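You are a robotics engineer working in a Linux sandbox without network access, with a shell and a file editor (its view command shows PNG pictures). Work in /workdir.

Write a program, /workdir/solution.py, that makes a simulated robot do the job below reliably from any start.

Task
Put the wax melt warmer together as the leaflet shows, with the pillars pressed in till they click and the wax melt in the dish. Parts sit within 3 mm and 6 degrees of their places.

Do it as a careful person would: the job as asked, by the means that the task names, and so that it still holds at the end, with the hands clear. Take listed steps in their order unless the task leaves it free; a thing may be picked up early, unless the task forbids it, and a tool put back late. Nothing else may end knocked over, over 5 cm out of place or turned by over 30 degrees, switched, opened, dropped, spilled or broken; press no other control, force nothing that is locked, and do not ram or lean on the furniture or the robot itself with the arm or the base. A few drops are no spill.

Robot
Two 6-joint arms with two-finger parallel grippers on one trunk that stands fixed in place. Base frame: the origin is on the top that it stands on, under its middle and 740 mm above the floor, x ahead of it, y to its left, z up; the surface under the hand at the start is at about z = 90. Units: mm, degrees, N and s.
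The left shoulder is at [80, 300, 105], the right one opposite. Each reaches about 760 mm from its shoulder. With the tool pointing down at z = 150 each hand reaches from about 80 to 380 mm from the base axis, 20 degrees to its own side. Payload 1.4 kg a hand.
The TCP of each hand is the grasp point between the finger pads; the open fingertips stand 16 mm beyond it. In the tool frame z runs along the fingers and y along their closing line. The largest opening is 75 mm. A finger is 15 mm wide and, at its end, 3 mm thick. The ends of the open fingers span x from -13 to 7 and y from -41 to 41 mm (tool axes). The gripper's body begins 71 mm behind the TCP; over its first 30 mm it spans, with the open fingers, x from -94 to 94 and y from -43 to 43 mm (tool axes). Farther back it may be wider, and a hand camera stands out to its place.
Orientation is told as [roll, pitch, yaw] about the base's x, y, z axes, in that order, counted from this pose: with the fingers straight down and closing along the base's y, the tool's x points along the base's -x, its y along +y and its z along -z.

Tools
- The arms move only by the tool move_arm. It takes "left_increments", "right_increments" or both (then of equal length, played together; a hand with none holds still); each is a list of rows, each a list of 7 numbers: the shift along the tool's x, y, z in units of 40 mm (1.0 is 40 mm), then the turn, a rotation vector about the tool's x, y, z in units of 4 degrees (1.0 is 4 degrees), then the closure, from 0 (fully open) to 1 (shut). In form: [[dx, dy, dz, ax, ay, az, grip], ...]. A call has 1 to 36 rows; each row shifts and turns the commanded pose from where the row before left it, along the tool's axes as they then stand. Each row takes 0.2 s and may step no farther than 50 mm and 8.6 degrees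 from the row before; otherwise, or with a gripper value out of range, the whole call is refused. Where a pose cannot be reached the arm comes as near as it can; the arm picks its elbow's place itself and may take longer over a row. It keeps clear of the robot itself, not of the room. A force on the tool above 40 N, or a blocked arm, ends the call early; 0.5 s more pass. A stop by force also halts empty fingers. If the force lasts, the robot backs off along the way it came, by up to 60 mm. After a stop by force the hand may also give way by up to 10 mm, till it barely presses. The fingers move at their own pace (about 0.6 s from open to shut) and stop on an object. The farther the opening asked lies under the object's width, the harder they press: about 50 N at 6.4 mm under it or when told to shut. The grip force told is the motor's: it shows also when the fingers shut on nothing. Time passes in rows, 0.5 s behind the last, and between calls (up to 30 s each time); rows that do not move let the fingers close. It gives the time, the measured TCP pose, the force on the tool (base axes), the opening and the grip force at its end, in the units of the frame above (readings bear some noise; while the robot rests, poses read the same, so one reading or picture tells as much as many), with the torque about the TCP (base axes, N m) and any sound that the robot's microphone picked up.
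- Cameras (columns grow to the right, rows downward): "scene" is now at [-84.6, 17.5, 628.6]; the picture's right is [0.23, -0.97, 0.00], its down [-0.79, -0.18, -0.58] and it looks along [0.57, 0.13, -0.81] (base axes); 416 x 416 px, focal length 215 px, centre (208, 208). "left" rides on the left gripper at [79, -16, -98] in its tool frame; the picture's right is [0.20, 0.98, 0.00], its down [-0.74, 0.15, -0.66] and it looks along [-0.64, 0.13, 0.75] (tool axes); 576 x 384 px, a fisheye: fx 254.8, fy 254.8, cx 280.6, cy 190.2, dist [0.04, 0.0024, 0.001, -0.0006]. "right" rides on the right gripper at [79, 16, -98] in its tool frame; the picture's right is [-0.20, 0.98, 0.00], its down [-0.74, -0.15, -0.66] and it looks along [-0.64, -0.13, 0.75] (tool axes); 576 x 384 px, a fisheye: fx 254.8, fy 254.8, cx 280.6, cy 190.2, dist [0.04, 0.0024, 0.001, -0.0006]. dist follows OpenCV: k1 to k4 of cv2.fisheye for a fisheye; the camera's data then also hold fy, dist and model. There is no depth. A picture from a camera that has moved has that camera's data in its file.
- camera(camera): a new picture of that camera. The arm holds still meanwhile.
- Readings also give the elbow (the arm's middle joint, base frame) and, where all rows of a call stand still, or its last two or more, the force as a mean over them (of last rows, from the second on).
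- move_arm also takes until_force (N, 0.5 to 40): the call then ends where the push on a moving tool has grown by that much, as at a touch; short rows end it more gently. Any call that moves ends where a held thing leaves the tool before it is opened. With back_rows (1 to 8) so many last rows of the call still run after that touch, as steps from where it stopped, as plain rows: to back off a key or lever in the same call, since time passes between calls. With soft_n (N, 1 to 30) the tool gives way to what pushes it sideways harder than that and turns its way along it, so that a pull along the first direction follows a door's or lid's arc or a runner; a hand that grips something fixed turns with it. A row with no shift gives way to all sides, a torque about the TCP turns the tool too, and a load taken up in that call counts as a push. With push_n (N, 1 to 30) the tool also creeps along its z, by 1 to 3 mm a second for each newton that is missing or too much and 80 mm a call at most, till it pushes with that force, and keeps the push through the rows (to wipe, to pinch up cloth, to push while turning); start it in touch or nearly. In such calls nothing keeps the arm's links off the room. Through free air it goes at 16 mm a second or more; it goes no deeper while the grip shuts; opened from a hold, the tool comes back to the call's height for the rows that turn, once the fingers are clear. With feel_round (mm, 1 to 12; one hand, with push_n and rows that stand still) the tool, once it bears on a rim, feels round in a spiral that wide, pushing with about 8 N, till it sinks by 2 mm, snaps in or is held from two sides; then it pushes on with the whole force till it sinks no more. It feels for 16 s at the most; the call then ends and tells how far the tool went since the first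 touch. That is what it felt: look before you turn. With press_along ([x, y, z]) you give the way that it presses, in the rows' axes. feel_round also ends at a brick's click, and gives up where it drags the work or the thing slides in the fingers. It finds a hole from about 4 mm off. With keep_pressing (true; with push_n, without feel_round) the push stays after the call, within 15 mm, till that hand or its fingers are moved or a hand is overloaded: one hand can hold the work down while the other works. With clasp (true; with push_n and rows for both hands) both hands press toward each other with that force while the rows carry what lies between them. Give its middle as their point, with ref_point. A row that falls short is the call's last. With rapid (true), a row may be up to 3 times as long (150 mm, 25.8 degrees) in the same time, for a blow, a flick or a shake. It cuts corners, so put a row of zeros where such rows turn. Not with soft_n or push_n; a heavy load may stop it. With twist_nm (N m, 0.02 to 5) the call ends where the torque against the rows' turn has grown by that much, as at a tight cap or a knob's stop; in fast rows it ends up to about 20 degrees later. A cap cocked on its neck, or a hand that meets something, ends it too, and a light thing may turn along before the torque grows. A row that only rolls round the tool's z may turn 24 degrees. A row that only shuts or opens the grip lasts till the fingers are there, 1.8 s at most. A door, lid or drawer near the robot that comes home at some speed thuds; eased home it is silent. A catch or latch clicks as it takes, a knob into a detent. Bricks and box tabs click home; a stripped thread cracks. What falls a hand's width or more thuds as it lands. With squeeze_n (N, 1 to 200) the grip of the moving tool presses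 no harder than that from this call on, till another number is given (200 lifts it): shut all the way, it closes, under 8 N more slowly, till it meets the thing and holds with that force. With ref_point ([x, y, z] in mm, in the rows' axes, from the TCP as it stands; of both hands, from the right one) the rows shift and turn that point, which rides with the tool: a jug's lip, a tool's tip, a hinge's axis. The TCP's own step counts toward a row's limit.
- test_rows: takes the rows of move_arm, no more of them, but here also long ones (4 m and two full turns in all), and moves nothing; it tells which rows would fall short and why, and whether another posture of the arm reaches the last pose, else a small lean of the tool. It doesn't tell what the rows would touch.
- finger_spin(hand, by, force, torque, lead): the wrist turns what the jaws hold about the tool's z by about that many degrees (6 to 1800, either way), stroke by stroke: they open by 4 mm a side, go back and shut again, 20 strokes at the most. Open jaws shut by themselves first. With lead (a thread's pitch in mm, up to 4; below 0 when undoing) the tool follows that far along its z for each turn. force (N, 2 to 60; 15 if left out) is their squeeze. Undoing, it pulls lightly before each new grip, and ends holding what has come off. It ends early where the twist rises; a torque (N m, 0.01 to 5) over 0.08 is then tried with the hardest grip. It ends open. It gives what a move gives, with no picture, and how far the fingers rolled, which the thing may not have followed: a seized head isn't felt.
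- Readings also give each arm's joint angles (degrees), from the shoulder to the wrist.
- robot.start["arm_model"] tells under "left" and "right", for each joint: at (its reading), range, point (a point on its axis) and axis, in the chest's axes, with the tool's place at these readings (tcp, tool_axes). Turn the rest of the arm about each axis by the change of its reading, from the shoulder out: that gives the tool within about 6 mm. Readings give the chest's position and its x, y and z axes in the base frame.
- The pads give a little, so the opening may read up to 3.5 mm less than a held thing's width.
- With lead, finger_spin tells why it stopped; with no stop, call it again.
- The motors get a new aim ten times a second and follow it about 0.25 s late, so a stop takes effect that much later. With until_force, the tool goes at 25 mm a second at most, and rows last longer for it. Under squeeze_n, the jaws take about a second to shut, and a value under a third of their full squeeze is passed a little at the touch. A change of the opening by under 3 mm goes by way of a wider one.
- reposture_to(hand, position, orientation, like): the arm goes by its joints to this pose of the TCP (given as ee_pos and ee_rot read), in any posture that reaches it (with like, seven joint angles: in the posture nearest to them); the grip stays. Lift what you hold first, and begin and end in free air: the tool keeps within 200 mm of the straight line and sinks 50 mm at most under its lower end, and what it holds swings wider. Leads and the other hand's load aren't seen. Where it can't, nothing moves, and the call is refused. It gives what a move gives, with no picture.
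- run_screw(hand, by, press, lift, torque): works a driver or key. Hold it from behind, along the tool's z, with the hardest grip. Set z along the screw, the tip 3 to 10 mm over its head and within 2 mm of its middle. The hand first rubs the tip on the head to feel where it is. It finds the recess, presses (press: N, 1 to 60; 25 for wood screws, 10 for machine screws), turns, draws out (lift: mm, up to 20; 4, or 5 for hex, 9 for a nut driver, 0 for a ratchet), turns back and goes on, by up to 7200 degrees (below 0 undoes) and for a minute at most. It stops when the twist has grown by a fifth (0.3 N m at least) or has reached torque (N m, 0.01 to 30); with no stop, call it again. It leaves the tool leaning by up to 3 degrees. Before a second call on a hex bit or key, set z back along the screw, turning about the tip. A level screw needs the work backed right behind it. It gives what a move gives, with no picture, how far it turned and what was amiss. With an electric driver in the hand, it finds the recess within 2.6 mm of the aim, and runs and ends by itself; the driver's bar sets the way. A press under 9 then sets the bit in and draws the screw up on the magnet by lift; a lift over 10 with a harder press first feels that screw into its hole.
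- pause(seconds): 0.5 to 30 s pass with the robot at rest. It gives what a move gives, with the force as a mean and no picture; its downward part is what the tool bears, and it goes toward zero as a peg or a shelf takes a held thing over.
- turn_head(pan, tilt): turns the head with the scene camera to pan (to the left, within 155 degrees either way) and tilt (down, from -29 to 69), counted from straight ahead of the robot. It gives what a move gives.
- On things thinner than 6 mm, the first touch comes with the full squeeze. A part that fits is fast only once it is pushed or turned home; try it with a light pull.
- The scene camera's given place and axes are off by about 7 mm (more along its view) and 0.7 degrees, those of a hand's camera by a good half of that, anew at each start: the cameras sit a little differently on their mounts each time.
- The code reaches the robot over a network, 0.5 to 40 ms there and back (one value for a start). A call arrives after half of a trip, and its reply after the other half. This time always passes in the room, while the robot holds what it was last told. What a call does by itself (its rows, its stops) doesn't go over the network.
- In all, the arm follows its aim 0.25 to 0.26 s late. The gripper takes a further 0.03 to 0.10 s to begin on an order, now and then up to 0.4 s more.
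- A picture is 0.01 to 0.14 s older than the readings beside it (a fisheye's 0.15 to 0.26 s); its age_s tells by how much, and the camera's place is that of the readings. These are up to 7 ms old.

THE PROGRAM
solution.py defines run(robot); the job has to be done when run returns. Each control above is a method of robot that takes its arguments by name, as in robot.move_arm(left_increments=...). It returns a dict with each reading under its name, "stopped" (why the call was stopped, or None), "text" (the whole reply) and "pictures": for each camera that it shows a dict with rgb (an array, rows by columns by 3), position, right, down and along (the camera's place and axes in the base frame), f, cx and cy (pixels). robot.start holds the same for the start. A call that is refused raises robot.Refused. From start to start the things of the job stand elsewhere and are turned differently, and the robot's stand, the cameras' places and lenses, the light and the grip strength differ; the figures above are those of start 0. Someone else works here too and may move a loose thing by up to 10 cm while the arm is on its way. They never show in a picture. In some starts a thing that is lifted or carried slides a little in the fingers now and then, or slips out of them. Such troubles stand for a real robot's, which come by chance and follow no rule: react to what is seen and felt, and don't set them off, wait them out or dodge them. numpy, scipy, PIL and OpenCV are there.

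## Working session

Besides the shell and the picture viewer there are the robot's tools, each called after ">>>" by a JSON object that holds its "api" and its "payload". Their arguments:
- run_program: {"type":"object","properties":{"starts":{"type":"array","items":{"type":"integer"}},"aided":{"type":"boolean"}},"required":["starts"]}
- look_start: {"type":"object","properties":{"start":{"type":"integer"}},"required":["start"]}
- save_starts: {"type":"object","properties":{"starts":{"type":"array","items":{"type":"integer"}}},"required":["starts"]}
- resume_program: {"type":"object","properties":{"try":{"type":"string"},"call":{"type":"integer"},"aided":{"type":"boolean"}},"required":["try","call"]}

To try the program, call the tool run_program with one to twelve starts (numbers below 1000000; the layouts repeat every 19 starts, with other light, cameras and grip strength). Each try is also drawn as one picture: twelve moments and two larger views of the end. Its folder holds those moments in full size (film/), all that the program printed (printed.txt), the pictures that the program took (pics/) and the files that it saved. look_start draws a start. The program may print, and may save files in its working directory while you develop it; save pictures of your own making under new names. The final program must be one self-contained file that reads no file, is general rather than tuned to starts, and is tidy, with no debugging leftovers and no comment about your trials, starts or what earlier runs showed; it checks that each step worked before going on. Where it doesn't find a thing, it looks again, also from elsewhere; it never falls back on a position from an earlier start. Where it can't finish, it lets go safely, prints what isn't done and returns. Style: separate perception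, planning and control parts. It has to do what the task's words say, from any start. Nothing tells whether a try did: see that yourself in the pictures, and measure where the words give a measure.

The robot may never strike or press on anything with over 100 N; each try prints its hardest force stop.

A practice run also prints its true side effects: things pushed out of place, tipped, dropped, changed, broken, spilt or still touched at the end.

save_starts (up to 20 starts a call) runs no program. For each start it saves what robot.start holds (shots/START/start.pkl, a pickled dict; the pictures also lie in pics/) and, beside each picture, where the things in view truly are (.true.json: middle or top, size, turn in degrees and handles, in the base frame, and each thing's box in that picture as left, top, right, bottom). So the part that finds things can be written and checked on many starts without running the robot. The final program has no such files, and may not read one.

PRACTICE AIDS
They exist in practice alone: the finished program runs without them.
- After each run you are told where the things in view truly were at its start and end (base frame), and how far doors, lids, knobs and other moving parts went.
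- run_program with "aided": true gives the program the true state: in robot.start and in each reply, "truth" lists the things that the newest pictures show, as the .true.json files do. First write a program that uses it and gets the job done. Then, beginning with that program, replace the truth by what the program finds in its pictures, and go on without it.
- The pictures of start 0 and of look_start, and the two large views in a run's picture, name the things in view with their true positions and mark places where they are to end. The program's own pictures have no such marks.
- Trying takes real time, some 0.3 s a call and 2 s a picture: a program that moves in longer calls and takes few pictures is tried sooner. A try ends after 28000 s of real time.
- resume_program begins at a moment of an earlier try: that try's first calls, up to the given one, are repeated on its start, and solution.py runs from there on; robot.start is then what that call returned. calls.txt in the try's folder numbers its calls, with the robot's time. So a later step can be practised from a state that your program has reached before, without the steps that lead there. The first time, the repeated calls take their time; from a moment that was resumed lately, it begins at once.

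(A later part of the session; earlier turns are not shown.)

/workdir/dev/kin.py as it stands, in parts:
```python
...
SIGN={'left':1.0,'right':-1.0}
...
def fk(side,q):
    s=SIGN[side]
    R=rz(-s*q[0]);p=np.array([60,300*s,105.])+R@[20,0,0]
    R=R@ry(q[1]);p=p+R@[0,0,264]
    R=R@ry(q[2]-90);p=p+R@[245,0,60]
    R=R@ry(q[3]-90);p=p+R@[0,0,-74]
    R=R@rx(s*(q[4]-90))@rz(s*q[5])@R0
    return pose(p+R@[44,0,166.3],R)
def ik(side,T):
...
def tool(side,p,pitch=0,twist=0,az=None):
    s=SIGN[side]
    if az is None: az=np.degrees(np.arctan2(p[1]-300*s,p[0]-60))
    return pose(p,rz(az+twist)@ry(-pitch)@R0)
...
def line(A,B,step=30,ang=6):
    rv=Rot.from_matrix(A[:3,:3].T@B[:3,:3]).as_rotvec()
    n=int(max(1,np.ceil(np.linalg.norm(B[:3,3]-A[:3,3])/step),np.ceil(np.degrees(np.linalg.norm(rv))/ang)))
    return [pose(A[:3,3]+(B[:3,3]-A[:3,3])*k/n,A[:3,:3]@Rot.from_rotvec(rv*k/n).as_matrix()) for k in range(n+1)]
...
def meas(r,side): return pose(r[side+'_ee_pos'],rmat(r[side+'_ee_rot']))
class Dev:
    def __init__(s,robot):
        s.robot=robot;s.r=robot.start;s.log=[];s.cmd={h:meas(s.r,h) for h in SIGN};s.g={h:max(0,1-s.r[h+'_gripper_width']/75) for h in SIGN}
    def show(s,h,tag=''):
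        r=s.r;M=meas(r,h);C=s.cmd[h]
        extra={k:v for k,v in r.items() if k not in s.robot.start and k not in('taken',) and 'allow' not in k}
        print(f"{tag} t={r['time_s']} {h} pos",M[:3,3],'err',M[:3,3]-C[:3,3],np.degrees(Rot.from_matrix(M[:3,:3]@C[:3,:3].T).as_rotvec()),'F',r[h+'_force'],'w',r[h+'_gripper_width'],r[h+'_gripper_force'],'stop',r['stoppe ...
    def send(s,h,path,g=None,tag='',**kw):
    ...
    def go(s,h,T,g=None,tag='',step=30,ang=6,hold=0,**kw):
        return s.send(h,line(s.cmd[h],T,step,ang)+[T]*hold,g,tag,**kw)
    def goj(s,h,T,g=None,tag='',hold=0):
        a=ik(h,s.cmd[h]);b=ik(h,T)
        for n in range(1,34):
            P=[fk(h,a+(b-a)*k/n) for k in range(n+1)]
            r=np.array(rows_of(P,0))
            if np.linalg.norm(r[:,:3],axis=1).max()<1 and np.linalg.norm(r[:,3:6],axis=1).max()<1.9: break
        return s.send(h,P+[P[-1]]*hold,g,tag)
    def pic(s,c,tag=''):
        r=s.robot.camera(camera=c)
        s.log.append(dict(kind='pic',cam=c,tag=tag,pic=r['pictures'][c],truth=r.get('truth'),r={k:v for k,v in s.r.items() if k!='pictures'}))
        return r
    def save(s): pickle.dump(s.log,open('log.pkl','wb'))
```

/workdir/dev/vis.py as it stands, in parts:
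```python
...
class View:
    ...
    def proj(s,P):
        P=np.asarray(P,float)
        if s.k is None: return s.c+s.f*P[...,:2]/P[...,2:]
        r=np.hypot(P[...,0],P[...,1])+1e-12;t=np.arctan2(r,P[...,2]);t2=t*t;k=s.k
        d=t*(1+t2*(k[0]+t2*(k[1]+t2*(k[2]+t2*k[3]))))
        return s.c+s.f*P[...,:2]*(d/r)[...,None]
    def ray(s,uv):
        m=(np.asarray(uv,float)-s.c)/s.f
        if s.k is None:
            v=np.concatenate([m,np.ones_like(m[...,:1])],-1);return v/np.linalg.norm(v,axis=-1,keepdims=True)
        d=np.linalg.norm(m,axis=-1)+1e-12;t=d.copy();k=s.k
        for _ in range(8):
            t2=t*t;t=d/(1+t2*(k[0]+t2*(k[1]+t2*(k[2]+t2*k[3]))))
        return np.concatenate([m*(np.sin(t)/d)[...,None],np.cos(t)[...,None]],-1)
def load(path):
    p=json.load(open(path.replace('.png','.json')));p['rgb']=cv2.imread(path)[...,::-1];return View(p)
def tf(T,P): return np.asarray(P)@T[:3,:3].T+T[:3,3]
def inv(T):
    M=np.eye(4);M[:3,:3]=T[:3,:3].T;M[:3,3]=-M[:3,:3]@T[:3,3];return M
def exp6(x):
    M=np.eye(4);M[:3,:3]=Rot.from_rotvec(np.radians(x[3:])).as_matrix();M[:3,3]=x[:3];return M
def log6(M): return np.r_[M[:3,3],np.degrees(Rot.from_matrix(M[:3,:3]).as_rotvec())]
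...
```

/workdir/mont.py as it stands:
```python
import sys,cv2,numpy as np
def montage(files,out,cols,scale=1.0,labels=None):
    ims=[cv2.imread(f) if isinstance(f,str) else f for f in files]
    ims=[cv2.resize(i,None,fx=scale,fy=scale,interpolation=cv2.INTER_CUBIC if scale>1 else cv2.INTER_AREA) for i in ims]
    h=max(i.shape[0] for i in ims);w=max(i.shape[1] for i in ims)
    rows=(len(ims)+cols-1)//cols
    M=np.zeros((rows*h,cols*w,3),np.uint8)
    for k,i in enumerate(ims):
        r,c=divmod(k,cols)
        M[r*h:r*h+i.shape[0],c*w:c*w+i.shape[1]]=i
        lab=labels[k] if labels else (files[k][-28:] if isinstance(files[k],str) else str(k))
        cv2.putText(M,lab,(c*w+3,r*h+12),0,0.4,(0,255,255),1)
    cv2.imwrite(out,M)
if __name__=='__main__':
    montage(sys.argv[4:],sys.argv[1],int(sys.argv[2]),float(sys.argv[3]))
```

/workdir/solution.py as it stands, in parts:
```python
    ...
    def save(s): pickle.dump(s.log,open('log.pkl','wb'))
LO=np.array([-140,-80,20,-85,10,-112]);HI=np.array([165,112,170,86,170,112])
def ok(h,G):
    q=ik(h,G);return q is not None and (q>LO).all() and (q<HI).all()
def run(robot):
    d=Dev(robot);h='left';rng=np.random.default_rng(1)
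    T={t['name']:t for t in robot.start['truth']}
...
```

View /workdir/v/base.png

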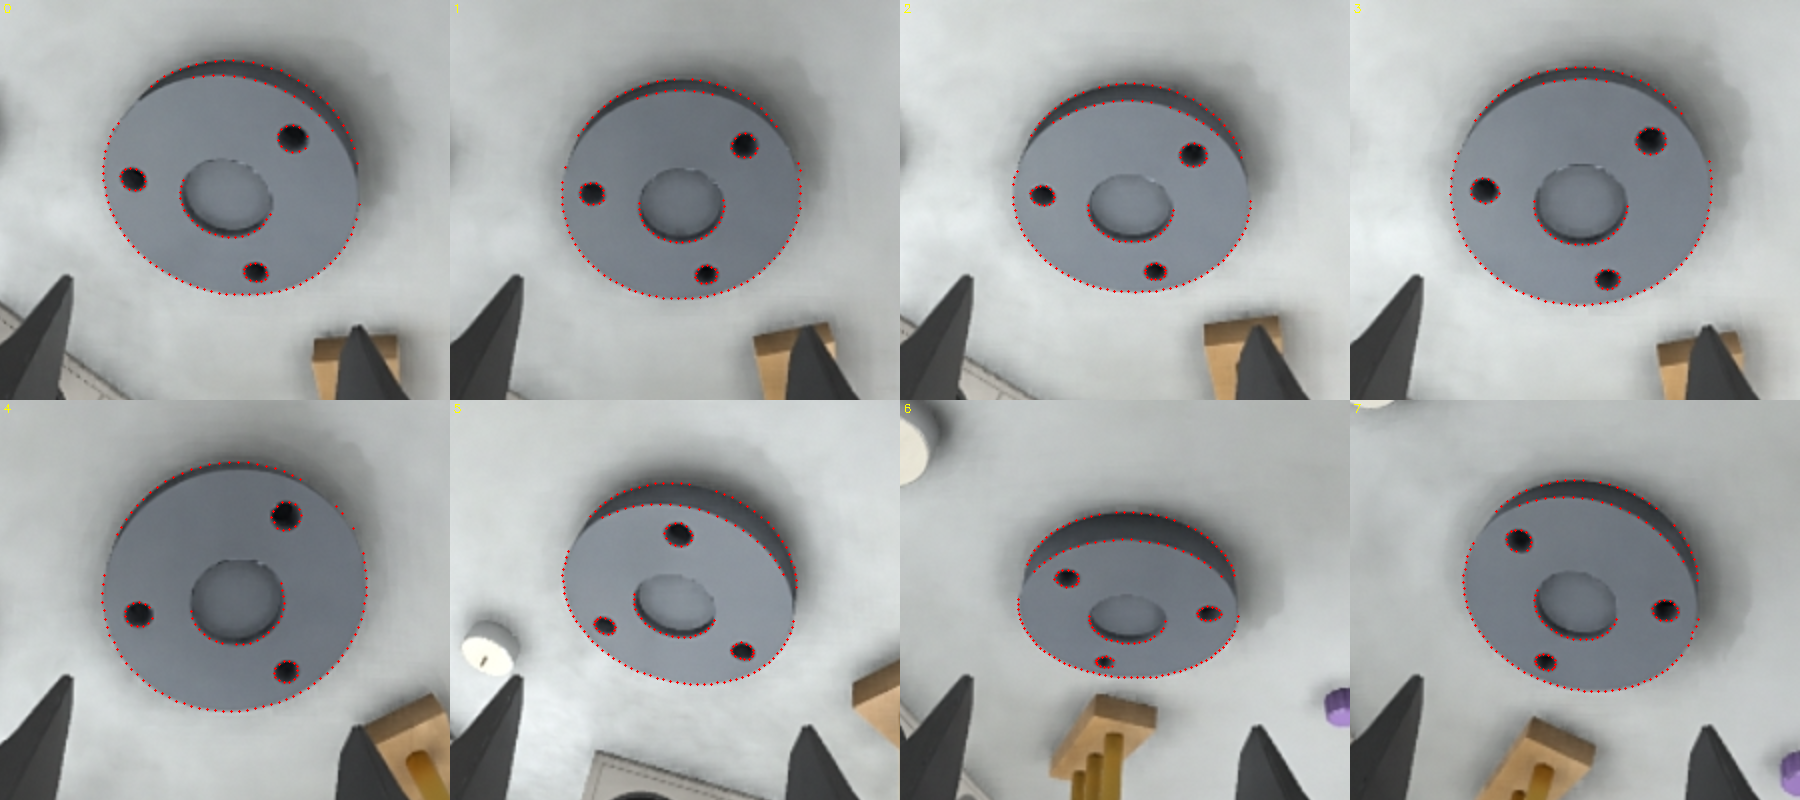

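```bash
cd /workdir && cat > t4.py <<'E'
import sys;sys.path.insert(0,'dev')
from fit0 import *;from kin import *
from scipy.optimize import least_squares
res=pickle.load(open('v/poses.pkl','rb'))
def grav(q):
    # approximate gravity torque shape on joints
    T=fk('left',q);c=T[:3,3]-T[:3,:3]@[30,0,110]
    out=[]
    for k in range(6):
        d=np.zeros(6);d[k]=.01;T2=fk('left',q+d);c2=T2[:3,3]-T2[:3,:3]@[30,0,110]
        out.append(-(c2[2]-c[2])/np.radians(.01)/100)
    return np.array(out)
for run,L in res.items():
    M=inv(meas(L[0]['r'],'left'))@L[0]['Trep']
    for e in L:
        e['q']=ik('left',e['Trep']@inv(M));e['g']=grav(e['q'])
    for mode in ['off','off+mount','off+mount+sag','all']:
        def errs(x):
            out=[]
            for e in L:
                k=0 if e['name']=='slate base' else 1
                O=e['O']@exp6(np.r_[x[12+3*k:14+3*k],0,0,0,x[14+3*k]])
                C=fk('left',e['q']+x[:6]+x[18:24]*e['g']+x[24:30]*(e['q']-[30,10,90,70,90,0])/50)@M@exp6(x[6:12])
                out.append(log6(inv(e['Tco'])@inv(C)@O))
            return np.array(out)
        sig=np.r_[[3]*6,np.array([4,4,4,.4,.4,.4])*(1 if 'off'!=mode else .001),[.3]*6,np.full(6,1 if mode in('off+mount+sag','all') else .001),np.full(6,1 if mode=='all' else .001)]
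        good=np.array([np.sqrt(np.diag(e['cov']))[3:].max()<.25 for e in L])
        f=lambda x:np.r_[(errs(x*sig)[good]/[.5,.5,.5,.25,.25,.25]).ravel(),x]
        x=least_squares(f,np.zeros(30),loss='cauchy',f_scale=2).x*sig
        E=errs(x)[good]
        print(run,mode,'dq',x[:6],'mount',x[6:12],'sag',x[18:24],'gain',x[24:],'\n     mad',1.48*np.median(np.abs(E),0),good.sum())
    print(errs(x)[-8:])
E
python3 t4.py
```

```text
005_start5 off dq [-0.28  0.07  0.41 -1.32 -0.27  1.53] mount [-0.  0.  0. -0. -0.  0.] sag [ 0.  0.  0.  0. -0. -0.] gain [-0.  0.  0. -0.  0. -0.] 
     mad [1.21 1.19 1.8  0.68 0.46 0.24] 35
005_start5 off+mount dq [-0.06  1.24 -0.62 -0.76 -0.35  1.94] mount [-0.85  2.    0.27 -0.9   0.19  0.14] sag [ 0.  0.  0.  0. -0.  0.] gain [-0.  0.  0. -0.  0. -0.] 
     mad [0.66 0.91 2.28 0.63 0.37 0.23] 35
005_start5 off+mount+sag dq [-0.38 -2.55 -2.51  0.27 -0.58  1.79] mount [-1.19 -1.78  3.92 -0.53  0.19  0.15] sag [-0.    0.8   0.77  0.96  2.85 -0.05] gain [-0. -0.  0.  0. -0. -0.] 
     mad [0.86 0.66 1.04 0.67 0.33 0.22] 35
005_start5 all dq [-0.22 -5.24 -1.02  0.6  -0.47  1.82] mount [-0.59 -2.45  5.19 -0.7   0.13  0.08] sag [-0.    1.72  0.06  1.26  0.75  0.08] gain [-0.2  -1.84  0.23  0.04 -1.21 -0.09] 
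     mad [0.65 0.63 1.41 0.71 0.27 0.2 ] 35
[[ -0.53   1.01  -0.49   1.42   0.02 -12.43]
 [  0.8   -0.02   0.13   0.86   0.18  -0.16]
 [ -0.82   1.29  -0.07   0.99   0.15   0.17]
 [  0.43  -0.14  -0.32   0.69   0.14  -0.1 ]
 [  0.48  -0.1    0.21   0.81  -0.08  -0.14]
 [  0.27   0.2    0.21   0.74   0.29  -0.03]
 [ -0.82   1.28   0.27   0.8    0.02   0.26]
 [  0.59  -0.16  -0.24   0.94  -0.    -0.31]]
005_start24 off dq [ 0.59  1.51 -3.74  1.15  0.54  2.29] mount [ 0. -0. -0.  0.  0.  0.] sag [-0. -0.  0.  0.  0. -0.] gain [ 0. -0.  0. -0. -0. -0.] 
     mad [1.18 1.27 2.01 0.81 0.76 0.23] 31
005_start24 off+mount dq [ 0.01  0.47  1.11 -1.48 -0.26  1.77] mount [ -3.07   3.82 -13.56  -1.33   0.49   0.49] sag [-0.  0.  0.  0. -0.  0.] gain [-0.  0. -0. -0. -0. -0.] 
     mad [0.65 0.88 1.05 1.07 0.58 0.23] 31
005_start24 off+mount+sag dq [-0.15 -3.09 -2.06  0.38 -0.43  1.76] mount [-2.7   0.04 -6.96 -0.55  0.44  0.43] sag [ 0.    0.95  0.58  1.29  3.01 -0.11] gain [ 0. -0. -0.  0. -0. -0.] 
     mad [0.83 0.64 0.61 0.91 0.28 0.26] 31
005_start24 all dq [-0.14 -4.99 -1.74  0.91 -0.4   1.79] mount [-2.93 -0.96 -4.64 -0.83  0.37  0.38] sag [-0.    1.52  0.39  1.64  0.26  0.04] gain [ 0.08 -1.28 -0.29 -0.23 -1.67 -0.14] 
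     mad [0.78 0.84 0.69 0.96 0.34 0.28] 31
[[-0.8   0.78 -0.2   1.52  0.06  0.08]
 [ 0.74 -0.16  0.02  1.95 -0.11 -0.29]
 [-0.48  1.13  0.32  1.68  0.01  0.24]
 [ 0.59  0.06 -0.07  1.56  0.05 -0.19]
 [ 0.53 -0.03  0.1   1.63  0.3  -0.04]
 [ 0.41  0.24  0.41  1.57 -0.15 -0.17]
 [-0.98  1.16  0.17  1.8  -0.02  0.11]
 [ 0.59 -0.08  0.22  1.49  0.23 -0.07]]
005_start2 off dq [ 0.45 -0.12  0.2   1.28  1.87 -1.16] mount [-0.  0.  0. -0. -0. -0.] sag [ 0. -0.  0.  0.  0.  0.] gain [-0. -0.  0. -0.  0. -0.] 
     mad [0.94 1.23 0.67 0.35 0.55 0.17] 23
005_start2 off+mount dq [-0.51  0.16  1.09  0.54  1.32 -1.7 ] mount [-4.29  2.93 -3.43 -0.54  0.21  0.36] sag [ 0. -0.  0.  0. -0.  0.] gain [-0. -0.  0. -0. -0. -0.] 
     mad [0.94 0.43 0.48 0.47 0.37 0.21] 23
005_start2 off+mount+sag dq [-0.01  2.35 -5.86  2.13  1.11 -1.56] mount [-5.77 -2.95  1.94 -0.44  0.33  0.65] sag [ 0.   -0.41  1.56 -0.35 -0.35  0.09] gain [-0. -0.  0.  0. -0. -0.] 
     mad [0.35 0.39 0.56 0.19 0.17 0.2 ] 23
005_start2 all dq [ 0.06  0.55 -3.28  1.85  1.15 -1.61] mount [-5.37 -2.19  0.85 -0.42  0.32  0.59] sag [-0.    0.23  0.57 -0.16 -0.14  0.07] gain [-0.63 -0.82  0.72  0.12 -0.2  -0.35] 
     mad [0.4  0.54 0.51 0.15 0.17 0.24] 23
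[[  2.19   0.33  -2.42  -0.81  -0.04   5.42]
 [ -2.22  -4.72 -14.88  -7.59   2.58   7.42]
 [  2.4    0.19  -2.21  -0.88   0.18   6.44]
 [ -1.86  -3.35 -12.81  -6.19   1.15   5.97]
 [  1.53   1.18  -2.06  -0.76  -0.05   7.46]
 [  1.88   0.69  -2.32  -0.68  -0.14   8.59]
 [ -3.94  -7.27 -24.33   1.15  -0.32   9.89]
 [ -0.19  -0.72  -6.34   4.89   3.45   8.95]]
```

```bash
cd /workdir && python3 - <<'E'
s=open('dev/kin.py').read()
s=s.replace('''        print(f"{tag} t=''','''        extra={k:v for k,v in extra.items() if 'mean' not in k}
        print(f"{tag} t=''').replace("'stop',r['stopped'],extra)","'stop',r['stopped'],extra,file=s.out,flush=True)").replace("s.robot=robot;","s.robot=robot;s.out=open('dev.txt','w');")
s+='''
LO=np.array([-140,-80,20,-85,10,-112]);HI=np.array([165,112,170,86,170,112])
def ok(h,G):
    q=ik(h,G);return q is not None and (q>LO).all() and (q<HI).all()
'''
open('dev/kin.py','w').write(s)
E
cat > dev/e3.py <<'E'
def run(robot):
    d=Dev(robot);h='left'
    T={t['name']:t for t in robot.start['truth']}
    d.go(h,tool(h,[330,300,175],12))
    d.goj(h,tool(h,[230,130,130],-5))
    d.goj('right',tool('right',[290,-290,150],5))
    d.goj('right',tool('right',[210,-130,120],0))
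    for g in (0,.2,.4,.6,.8,1,0):
        for a in SIGN: d.go(a,d.cmd[a],g,hold=3);d.pic(a,f'fingers {g}')
    d.goj('right',tool('right',[200,-90,130],45))
    d.goj(h,tool(h,[290,130,120],0,az=-20),hold=2);d.pic('right','gripper');d.pic('scene')
    d.goj(h,tool(h,[290,110,120],0,az=-110),hold=2);d.pic('right','gripper');d.pic('scene')
    d.goj(h,tool(h,[290,130,120],0,az=50),hold=2);d.pic('right','gripper');d.pic('scene')
    d.goj('right',tool('right',[220,-250,150],0))
    for name in ['tealight','melt dish','wax melt']:
        c=np.array(T[name]['centre']);u=c[:2]-[60,300];u=u/np.linalg.norm(u)
        d.goj(h,tool(h,[*(c[:2]-60*u),150],20))
        for z,pitch,dr in ((100,15,-10),(55,10,-10),(55,25,0),(30,10,-10)):
            d.goj(h,tool(h,[*(c[:2]+dr*u),z],pitch),hold=2);d.pic(h,name)
        d.goj(h,tool(h,[*(c[:2]-60*u),150],20))
    d.goj(h,tool(h,[440,298,160],15),hold=2);d.pic(h,'pillar')
    d.goj(h,tool(h,[470,298,135],15,30),hold=2);d.pic(h,'pillar')
    d.goj(h,tool(h,[470,298,135],15,-30),hold=2);d.pic(h,'pillar')
    d.goj(h,tool(h,[461,298,135],15,0),hold=2);d.pic(h,'pillar')
    d.go(h,tool(h,[461,298,88],15,0),.4,hold=2);d.pic(h,'pillar')
    d.go(h,d.cmd[h],1,hold=4);d.pic(h,'pillar held')
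    d.go(h,tool(h,[461,298,130],15,0),step=6,hold=2);d.pic(h,'pillar held')
    d.goj(h,tool(h,[300,150,130],15,0),hold=2);d.pic(h,'pillar held')
    d.goj(h,tool(h,[260,60,150],15,0),hold=2);d.pic(h,'pillar held')
    d.goj('right',tool('right',[215,-40,90],42),hold=2);d.pic('right','pillar side')
    d.save()
E
cat dev/kin.py dev/e3.py > solution.py
```

```text
(no output)
```

>>> {"api": "run_program", "payload": {"starts": [5], "aided": true}}

```text
start 5: the program ran to its end; ended at 91 s after 93 calls; force stops 0; side effects: warmer pillar3 is still touched; picture: runs/006_start5/film.png
truly, at the start (base frame, mm): slate base middle [341.0, 222.0, 11.0], turned 168.0 degrees; tealight middle [310.0, 80.0, 8.0], turned 16.0 degrees; dish ring middle [198.0, -22.0, 5.0], turned -115.0 degrees; melt dish middle [357.0, -100.0, 16.0], turned 53.0 degrees; wax melt middle [327.0, 411.0, 10.0], turned -146.0 degrees; brass pillar middle [550.0, 320.0, 60.0], turned -166.0 degrees; brass pillar middle [506.0, 309.0, 60.0], turned -166.0 degrees; brass pillar middle [463.0, 298.0, 60.0], turned -166.0 degrees; pillar rack middle [506.0, 309.0, 11.0], turned -166.0 degrees; warmer leaflet middle [660.0, 108.0, 133.0], turned -141.0 degrees; second window handle middle [590.0, -228.0, 487.0], turned to 0.0 degrees (shut 0.0, open 90.0)
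truly, at the end (base frame, mm): slate base middle [341.0, 222.0, 11.0], turned 168.0 degrees; tealight middle [310.0, 80.0, 8.0], turned 16.0 degrees; dish ring middle [198.0, -22.0, 5.0], turned -115.0 degrees; melt dish middle [357.0, -100.0, 16.0], turned 53.0 degrees; wax melt middle [327.0, 411.0, 10.0], turned -146.0 degrees; brass pillar middle [550.0, 320.0, 60.0], turned -165.0 degrees; brass pillar middle [506.0, 309.0, 60.0], turned -165.0 degrees; brass pillar middle [257.0, 60.0, 120.0], turned 144.0 degrees; pillar rack middle [506.0, 308.0, 11.0], turned -165.0 degrees; warmer leaflet middle [660.0, 108.0, 133.0], turned -141.0 degrees
truly, parts that move: second window handle turns from 0 (shut) to 90 (open) degrees: 0 at the start, 0 to 0 on the way, 0 at the end
```

```bash
cd /workdir && tail -12 runs/006_start5/dev.txt; cat > lp.py <<'E'
import pickle,cv2,sys
from mont import montage
def pics(run,*tags):
    return [e for e in pickle.load(open(f'/workdir/runs/{run}/log.pkl','rb')) if e['kind']=='pic' and (not tags or any(e['tag'].startswith(t) for t in tags))]
def bgr(e): return e['pic']['rgb'][...,::-1].copy()
E
python3 - <<'E'
from lp import *
montage([bgr(e)[::-1,::-1].copy() for e in pics('006_start5','gripper','pillar side')]+[bgr(e) for e in pics('006_start5','pillar held')[:2]],'v/a.png',3)
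montage([bgr(e)[:230,170:400] for e in pics('006_start5','tea','melt','wax')],'v/b.png',4,2)
E
```

```text
 t=69.2 left pos [317.4 406.7  29.7] err [-0.37 -0.46 -0.3 ] [ 0.02 -0.31 -0.29] F [-1.7, -0.7, 0.6] w 74.9 0.1 stop None {}
 t=70.5 left pos [272.1 388.1 148. ] err [ 0.5   0.13 -2.  ] [0.05 0.13 0.06] F [0.4, -0.1, 1.4] w 74.9 0.0 stop None {}
 t=72.6 left pos [437.7 295.6 157.7] err [-2.3 -2.4 -2.3] [-0.19 -0.2   0.05] F [-2.4, 0.6, -1.3] w 74.9 0.1 stop None {}
 t=74.4 left pos [469.8 295.7 133.8] err [-0.2 -2.3 -1.2] [-0.2  -0.23 -0.2 ] F [0.0, -1.0, 0.1] w 74.9 0.2 stop None {}
 t=76.9 left pos [470.4 297.  134.8] err [ 0.4 -1.  -0.2] [-0.   -0.   -0.02] F [-0.9, -0.4, 0.0] w 74.9 0.0 stop None {}
 t=78.7 left pos [460.4 296.  135.1] err [-0.6 -2.   0.1] [-0.1   0.2  -0.24] F [-0.8, 0.3, -0.5] w 74.9 0.0 stop None {}
 t=80.0 left pos [461.8 297.1  87.2] err [ 0.8 -0.9 -0.8] [-0.1   0.2  -0.14] F [0.9, -0.4, 1.6] w 44.8 0.1 stop None {}
 t=82.0 left pos [461.7 297.6  86.6] err [ 0.7 -0.4 -1.4] [ 0.1   0.3  -0.09] F [1.8, 0.2, 1.8] w 14.0 52.0 stop None {}
 t=84.3 left pos [460.1 297.  129. ] err [-0.9 -1.  -1. ] [ 0.1   0.4  -0.19] F [0.5, 0.4, -0.2] w 14.0 51.7 stop None {}
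 t=86.6 left pos [300.8 150.1 130.1] err [0.8 0.1 0.1] [ 0.11  0.17 -0.19] F [3.0, 0.0, -0.3] w 14.0 52.7 stop None {}
 t=88.2 left pos [259.8  62.6 150.2] err [-0.2  2.6  0.2] [ 0.15  0.13 -0.21] F [-0.1, 1.4, -2.4] w 14.0 52.1 stop None {}
 t=90.7 right pos [213.8 -41.5  93.1] err [-1.2 -1.5  3.1] [ 0.09 -0.05  0.  ] F [0.4, 0.4, 0.8] w 74.9 0.0 stop None {}
```

View /workdir/v/a.png

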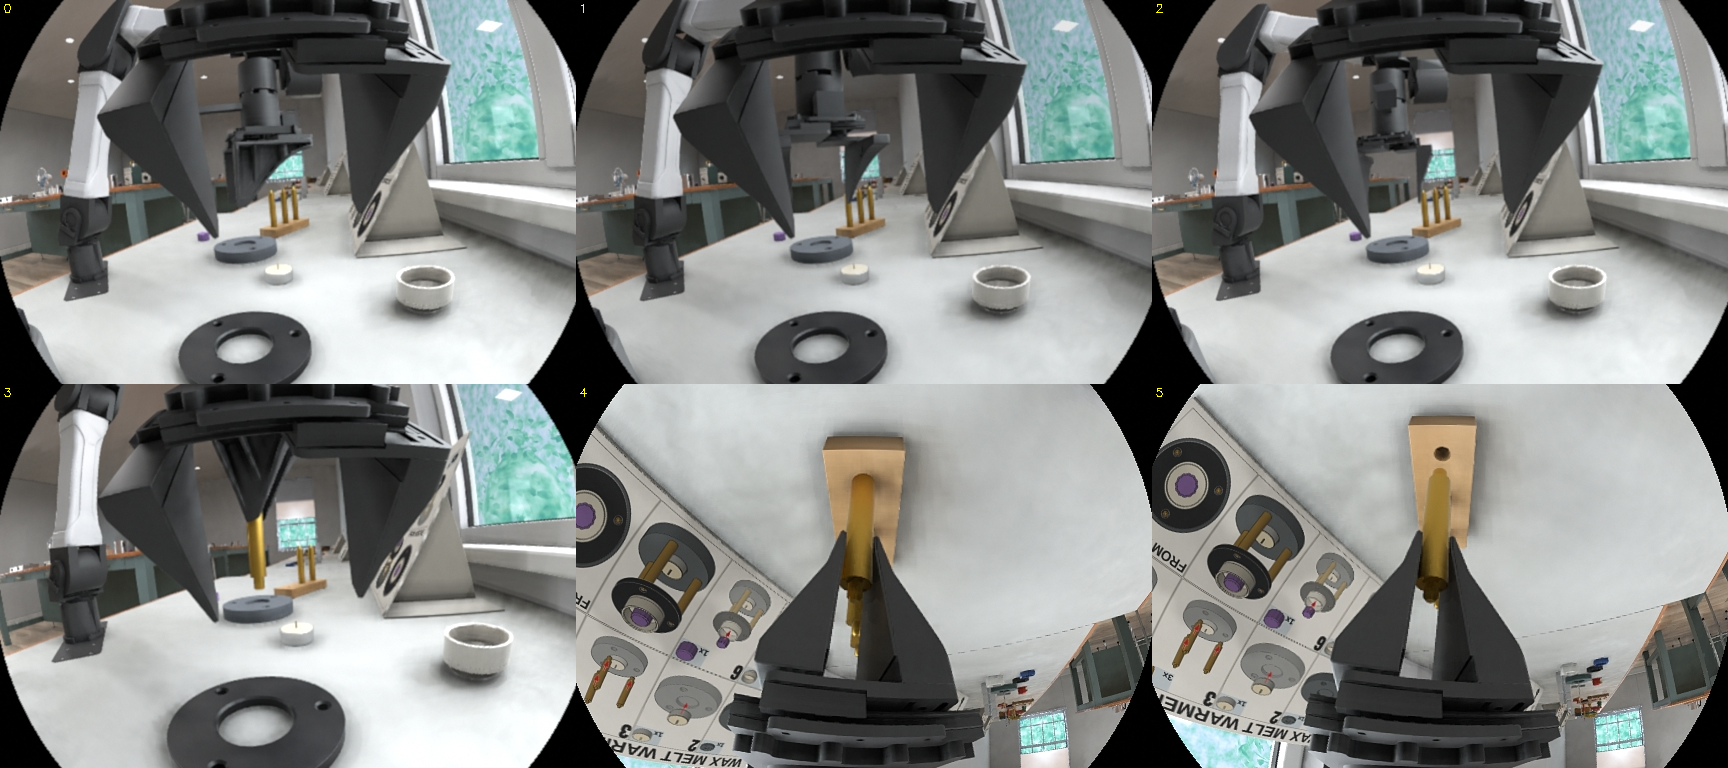

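View /workdir/v/b.png

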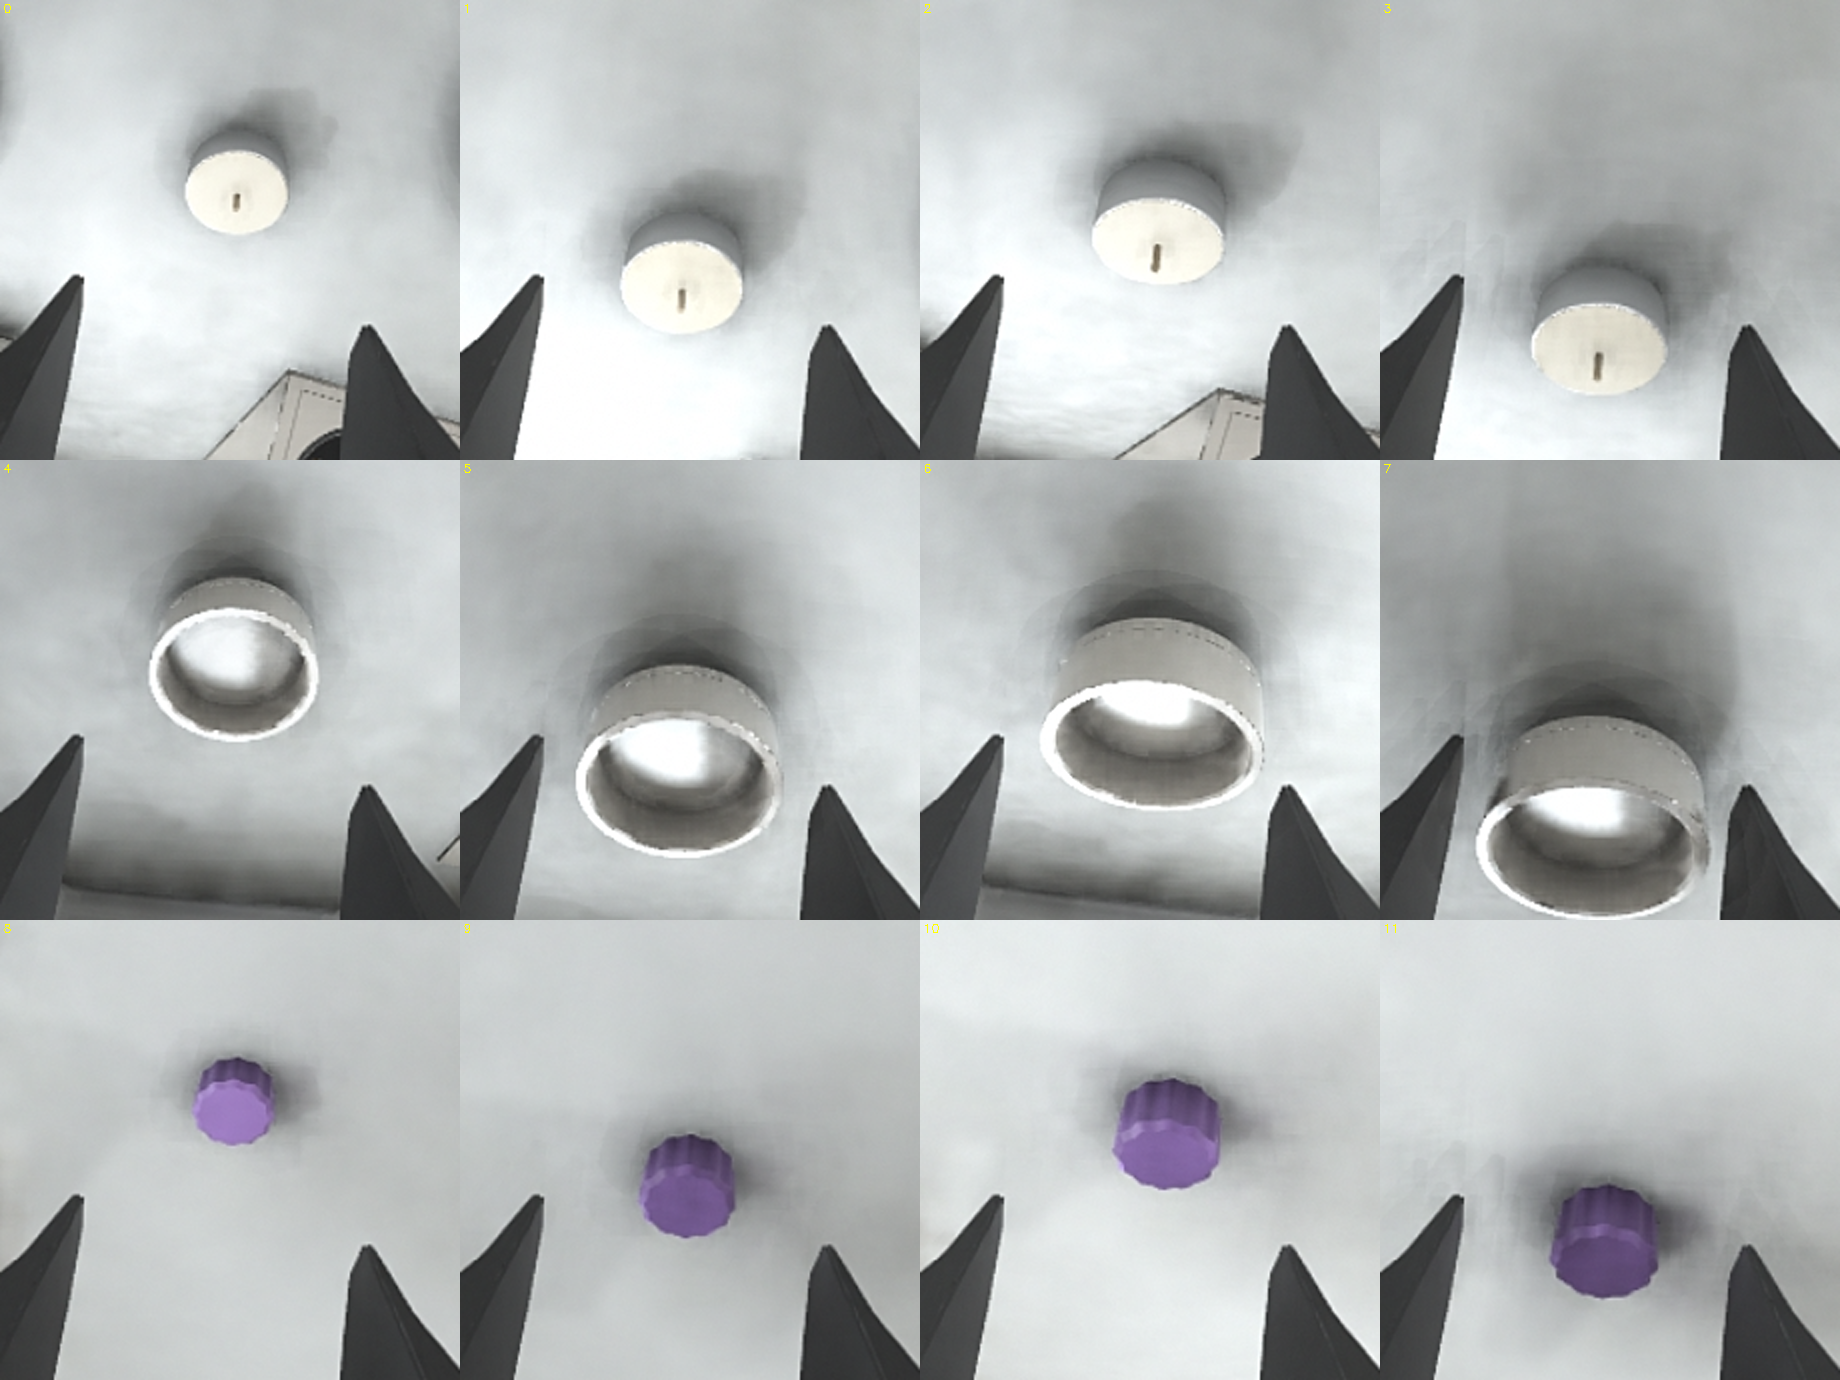

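```bash
cd /workdir && python3 - <<'E'
from lp import *
g=pics('006_start5','gripper','pillar side');g=[e for e in g if e['cam']=='right']
F=lambda e:bgr(e)[::-1,::-1].copy()
G=lambda im:(255*(im/255.)**.6).astype('uint8')
sc=[e for e in pics('006_start5','') if e['cam']=='scene']
ims=[G(F(g[0])[40:220,170:350]),G(F(g[1])[40:220,170:350]),F(g[3])[110:290,180:360],F(g[3])[190:370,390:570],bgr(pics('006_start5','pillar held')[1])[50:230,200:380],bgr(pics('006_start5','pillar held')[2])[50:230,200:380],G(bgr(sc[0])[60:240,110:290]),G(bgr(sc[1])[60:240,110:290])]
montage(ims,'v/a.png',4,2.6)
E
```

```text
(no output)
```

View /workdir/v/a.png

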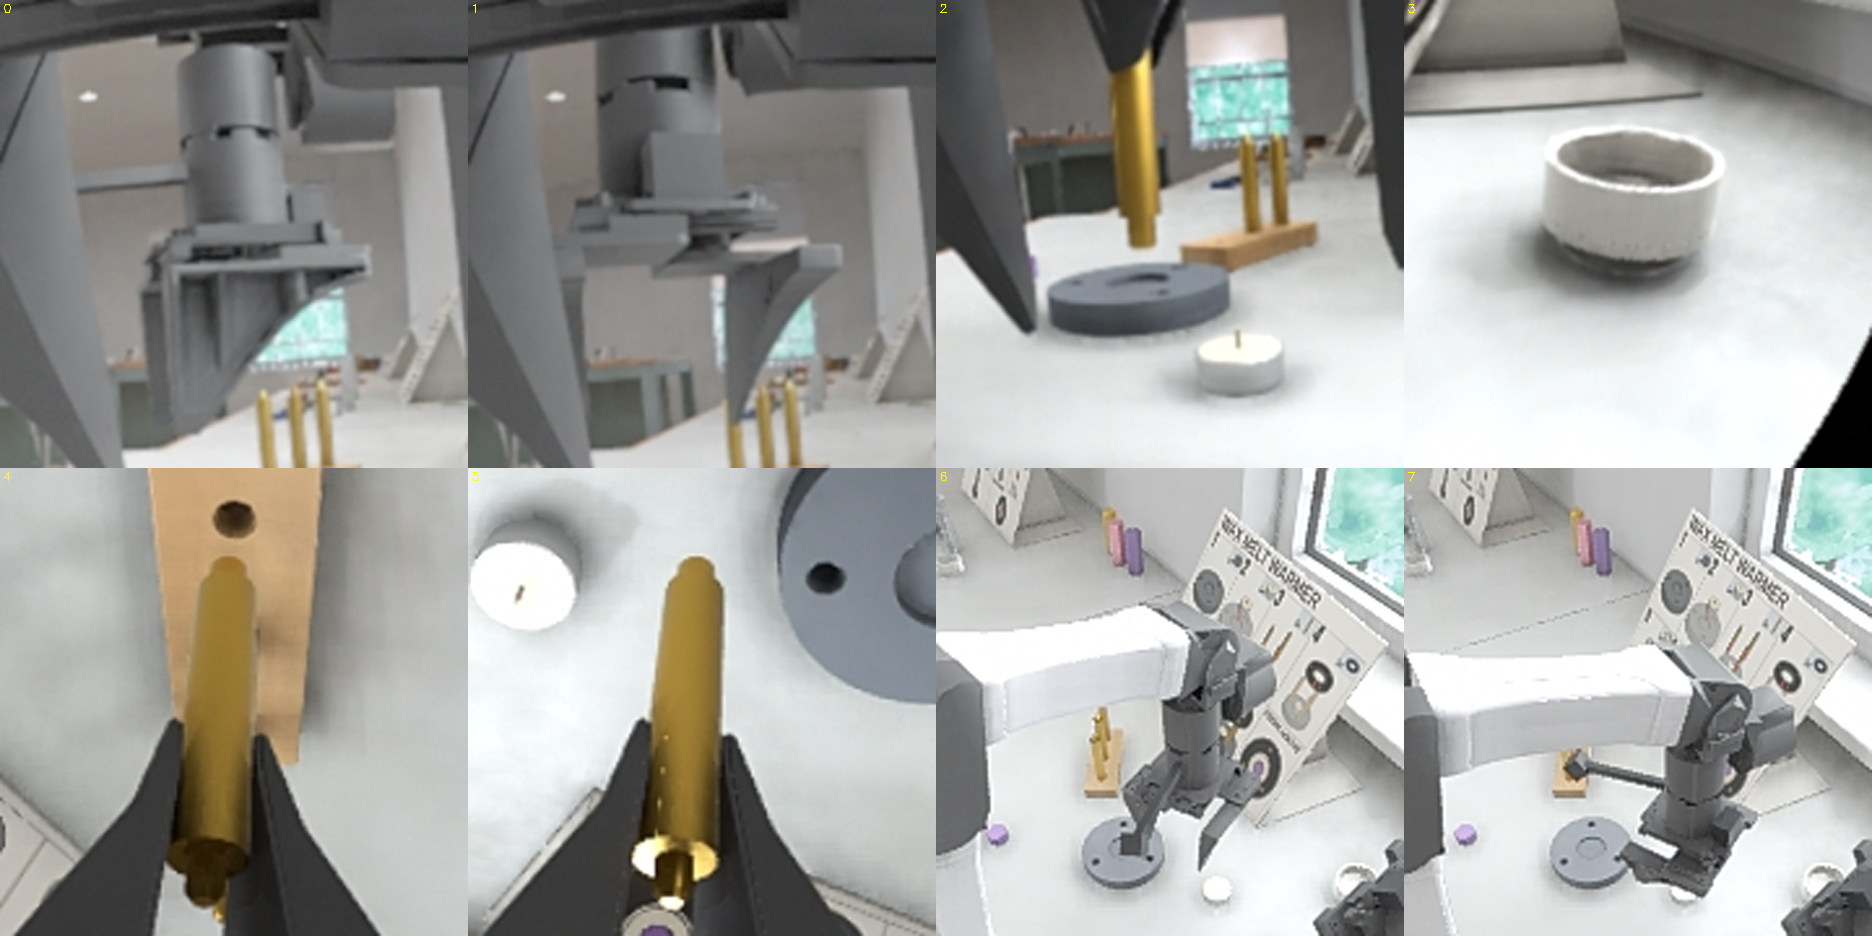

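```bash
cd /workdir && python3 - <<'E'
from lp import *
import numpy as np
g=pics('006_start5','fingers')
G=lambda im:(255*(im/255.)**.6).astype('uint8')
ims=[]
for k in (0,4,10,1):
    e=g[k];print(e['cam'],e['r'][e['cam']+'_gripper_width'])
    im=cv2.resize(G(bgr(e))[120:384,60:500],None,fx=2,fy=2,interpolation=cv2.INTER_CUBIC)
    for x in range(100,500,50): cv2.putText(im,str(x),((x-60)*2,10),0,.35,(0,0,255));cv2.line(im,((x-60)*2,0),((x-60)*2,528),(0,0,255),1) if 0 else None
    for x in range(100,500,50):
        for y in range(150,384,50): cv2.drawMarker(im,((x-60)*2,(y-120)*2),(0,0,255),0,5)
    ims.append(im)
montage(ims,'v/a.png',2,1)
E
```

```text
left 74.8
left 44.9
left 0.2
right 74.8
```

View /workdir/v/a.png

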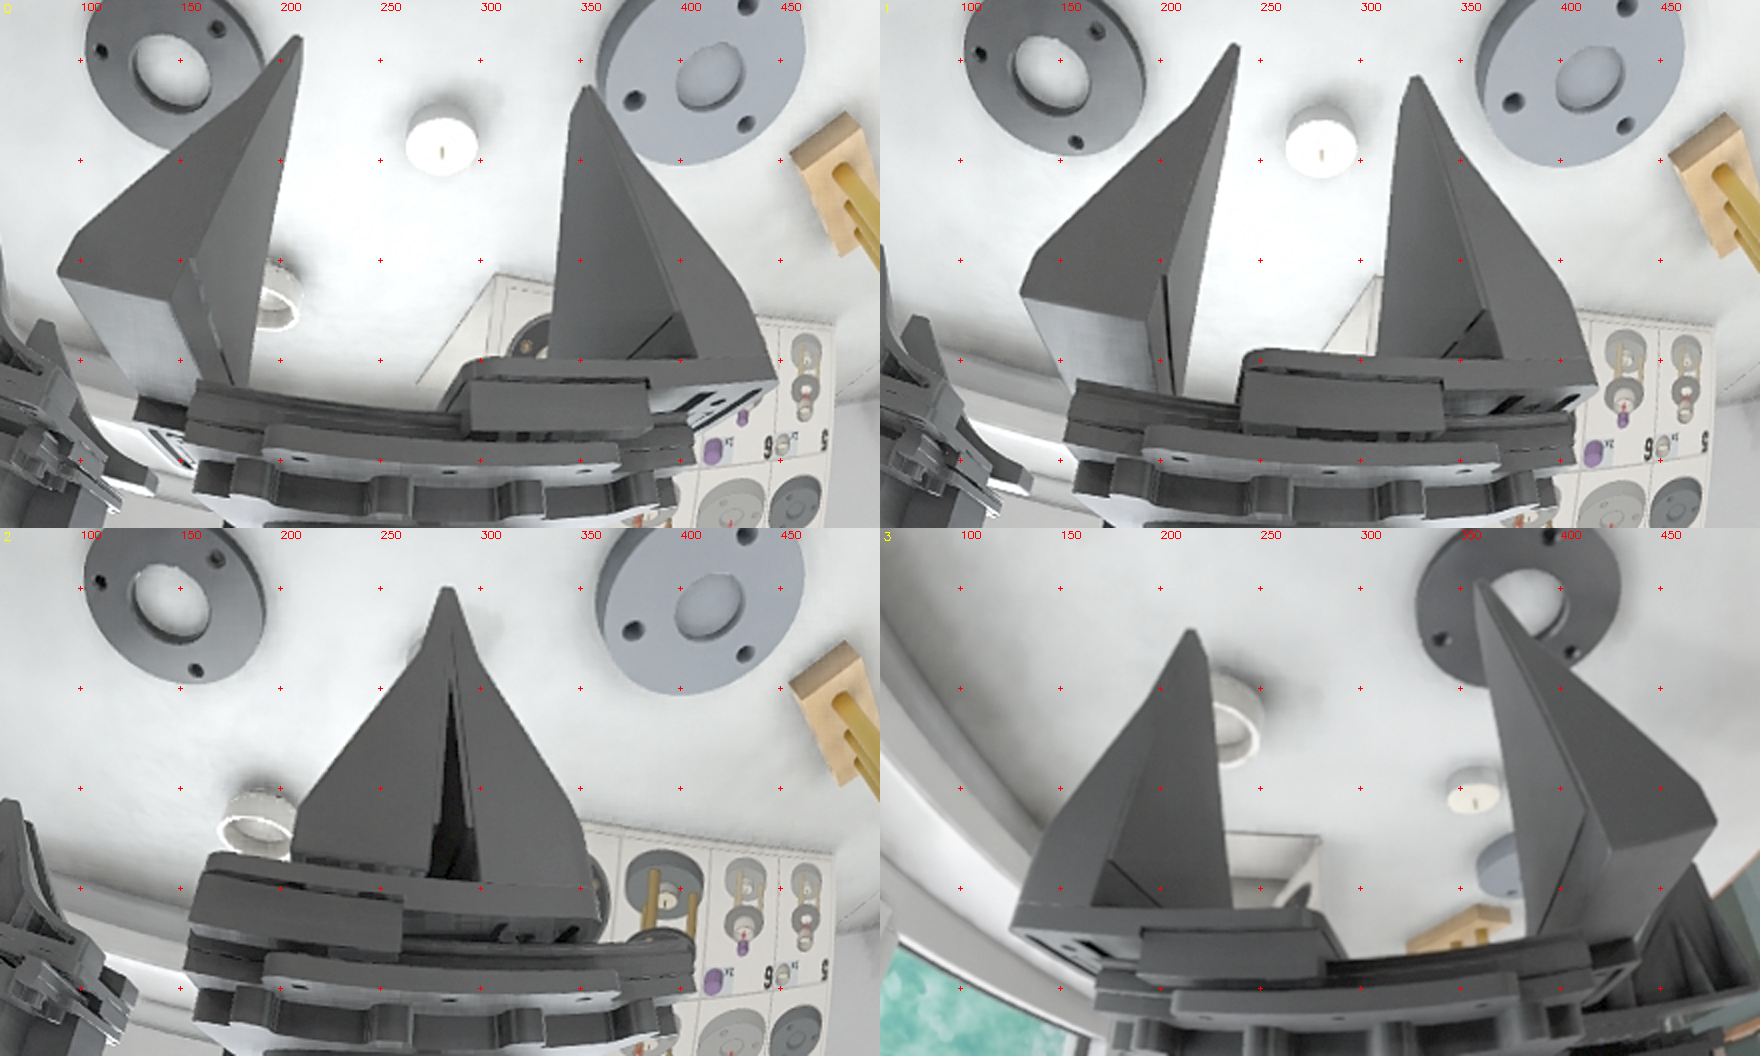

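```bash
cd /workdir && cat > t5.py <<'E'
import sys;sys.path.insert(0,'dev')
from fit0 import *;from kin import *;from lp import *
from scipy.optimize import least_squares
g=pics('006_start5','fingers')
def mount(e,h): return inv(meas(e['r'],h))@View(e['pic']).T
v0=View(g[0]['pic']);M=mount(g[0],'left')
def tri(a,b,sg,w0=74.8,w1=44.9):
    f=lambda p:np.r_[v0.proj(tf(inv(M),p+[0,sg*w0/2,0]))-a,v0.proj(tf(inv(M),p+[0,sg*w1/2,0]))-b]
    r=least_squares(f,[0,0,-10]);return r.x,np.abs(r.fun).max()
for n,a,b,sg in [('Atip',(209,138),(237.5,142),-1),('Akink',(184,174),(216,174),-1),('Ac1',(98,236),(138,246),-1),('Ac2',(89,255),(131,267),-1),('Ain',(143.5,272),(191,279),-1),('Afront',(155,250),(201,257),-1),
  ('Btip',(354,163),(328,158),1),('Brear',(345,178),(320,174),1),('Bc1',(433,270),(404,273),1),('Bc2',(449,310),(419,312),1),('Bfront',(400,277),(363,276),1),('Bbar',(295,302),(241,297),1),('Bbar2',(407,299),(370,300),1)]:
    print(n,*tri(np.array(a),np.array(b),sg))
for n,a,sg in [('Brear',(345,178),1),('Brear2',(336,298),1),('Arear',(185,312),-1),('Arear',(211,150),-1)]:
    d=M[:3,:3]@v0.ray(a);print(n,M[:3,3]+d*(sg*37.4-M[1,3])/d[1])
E
python3 t5.py
```

```text
Atip [ 9.92 -2.32 15.32] 0.19488244848278669
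Akink [ 3.55 -8.89 -6.92] 2.43978037618902
Ac1 [ 11.3  -25.43 -55.37] 0.4709589851040903
Ac2 [ 11.84 -24.68 -63.3 ] 0.7310835834000784
Ain [  8.66  -6.71 -62.29] 1.069833409050375
Afront [ 10.32  -4.98 -54.89] 0.6261320950677032
Btip [12.03  0.17 12.13] 0.08826060644938138
Brear [ 0.36 -0.46 13.25] 0.2382989467745631
Bc1 [ 10.79  22.08 -52.99] 1.8560693506372559
Bc2 [ 10.91  22.92 -69.89] 0.34870593836478747
Bfront [ 13.54   1.96 -57.31] 0.13693302320871226
Bbar [ 13.81 -36.42 -67.75] 0.07331772477624554
Bbar2 [ 11.18   4.13 -64.83] 0.2664096104093687
Brear [-0.2  37.4  14.29]
Brear2 [-37.58  37.4  -40.54]
Arear [-40.91 -37.4  -54.82]
Arear [  5.85 -37.4   10.52]
```

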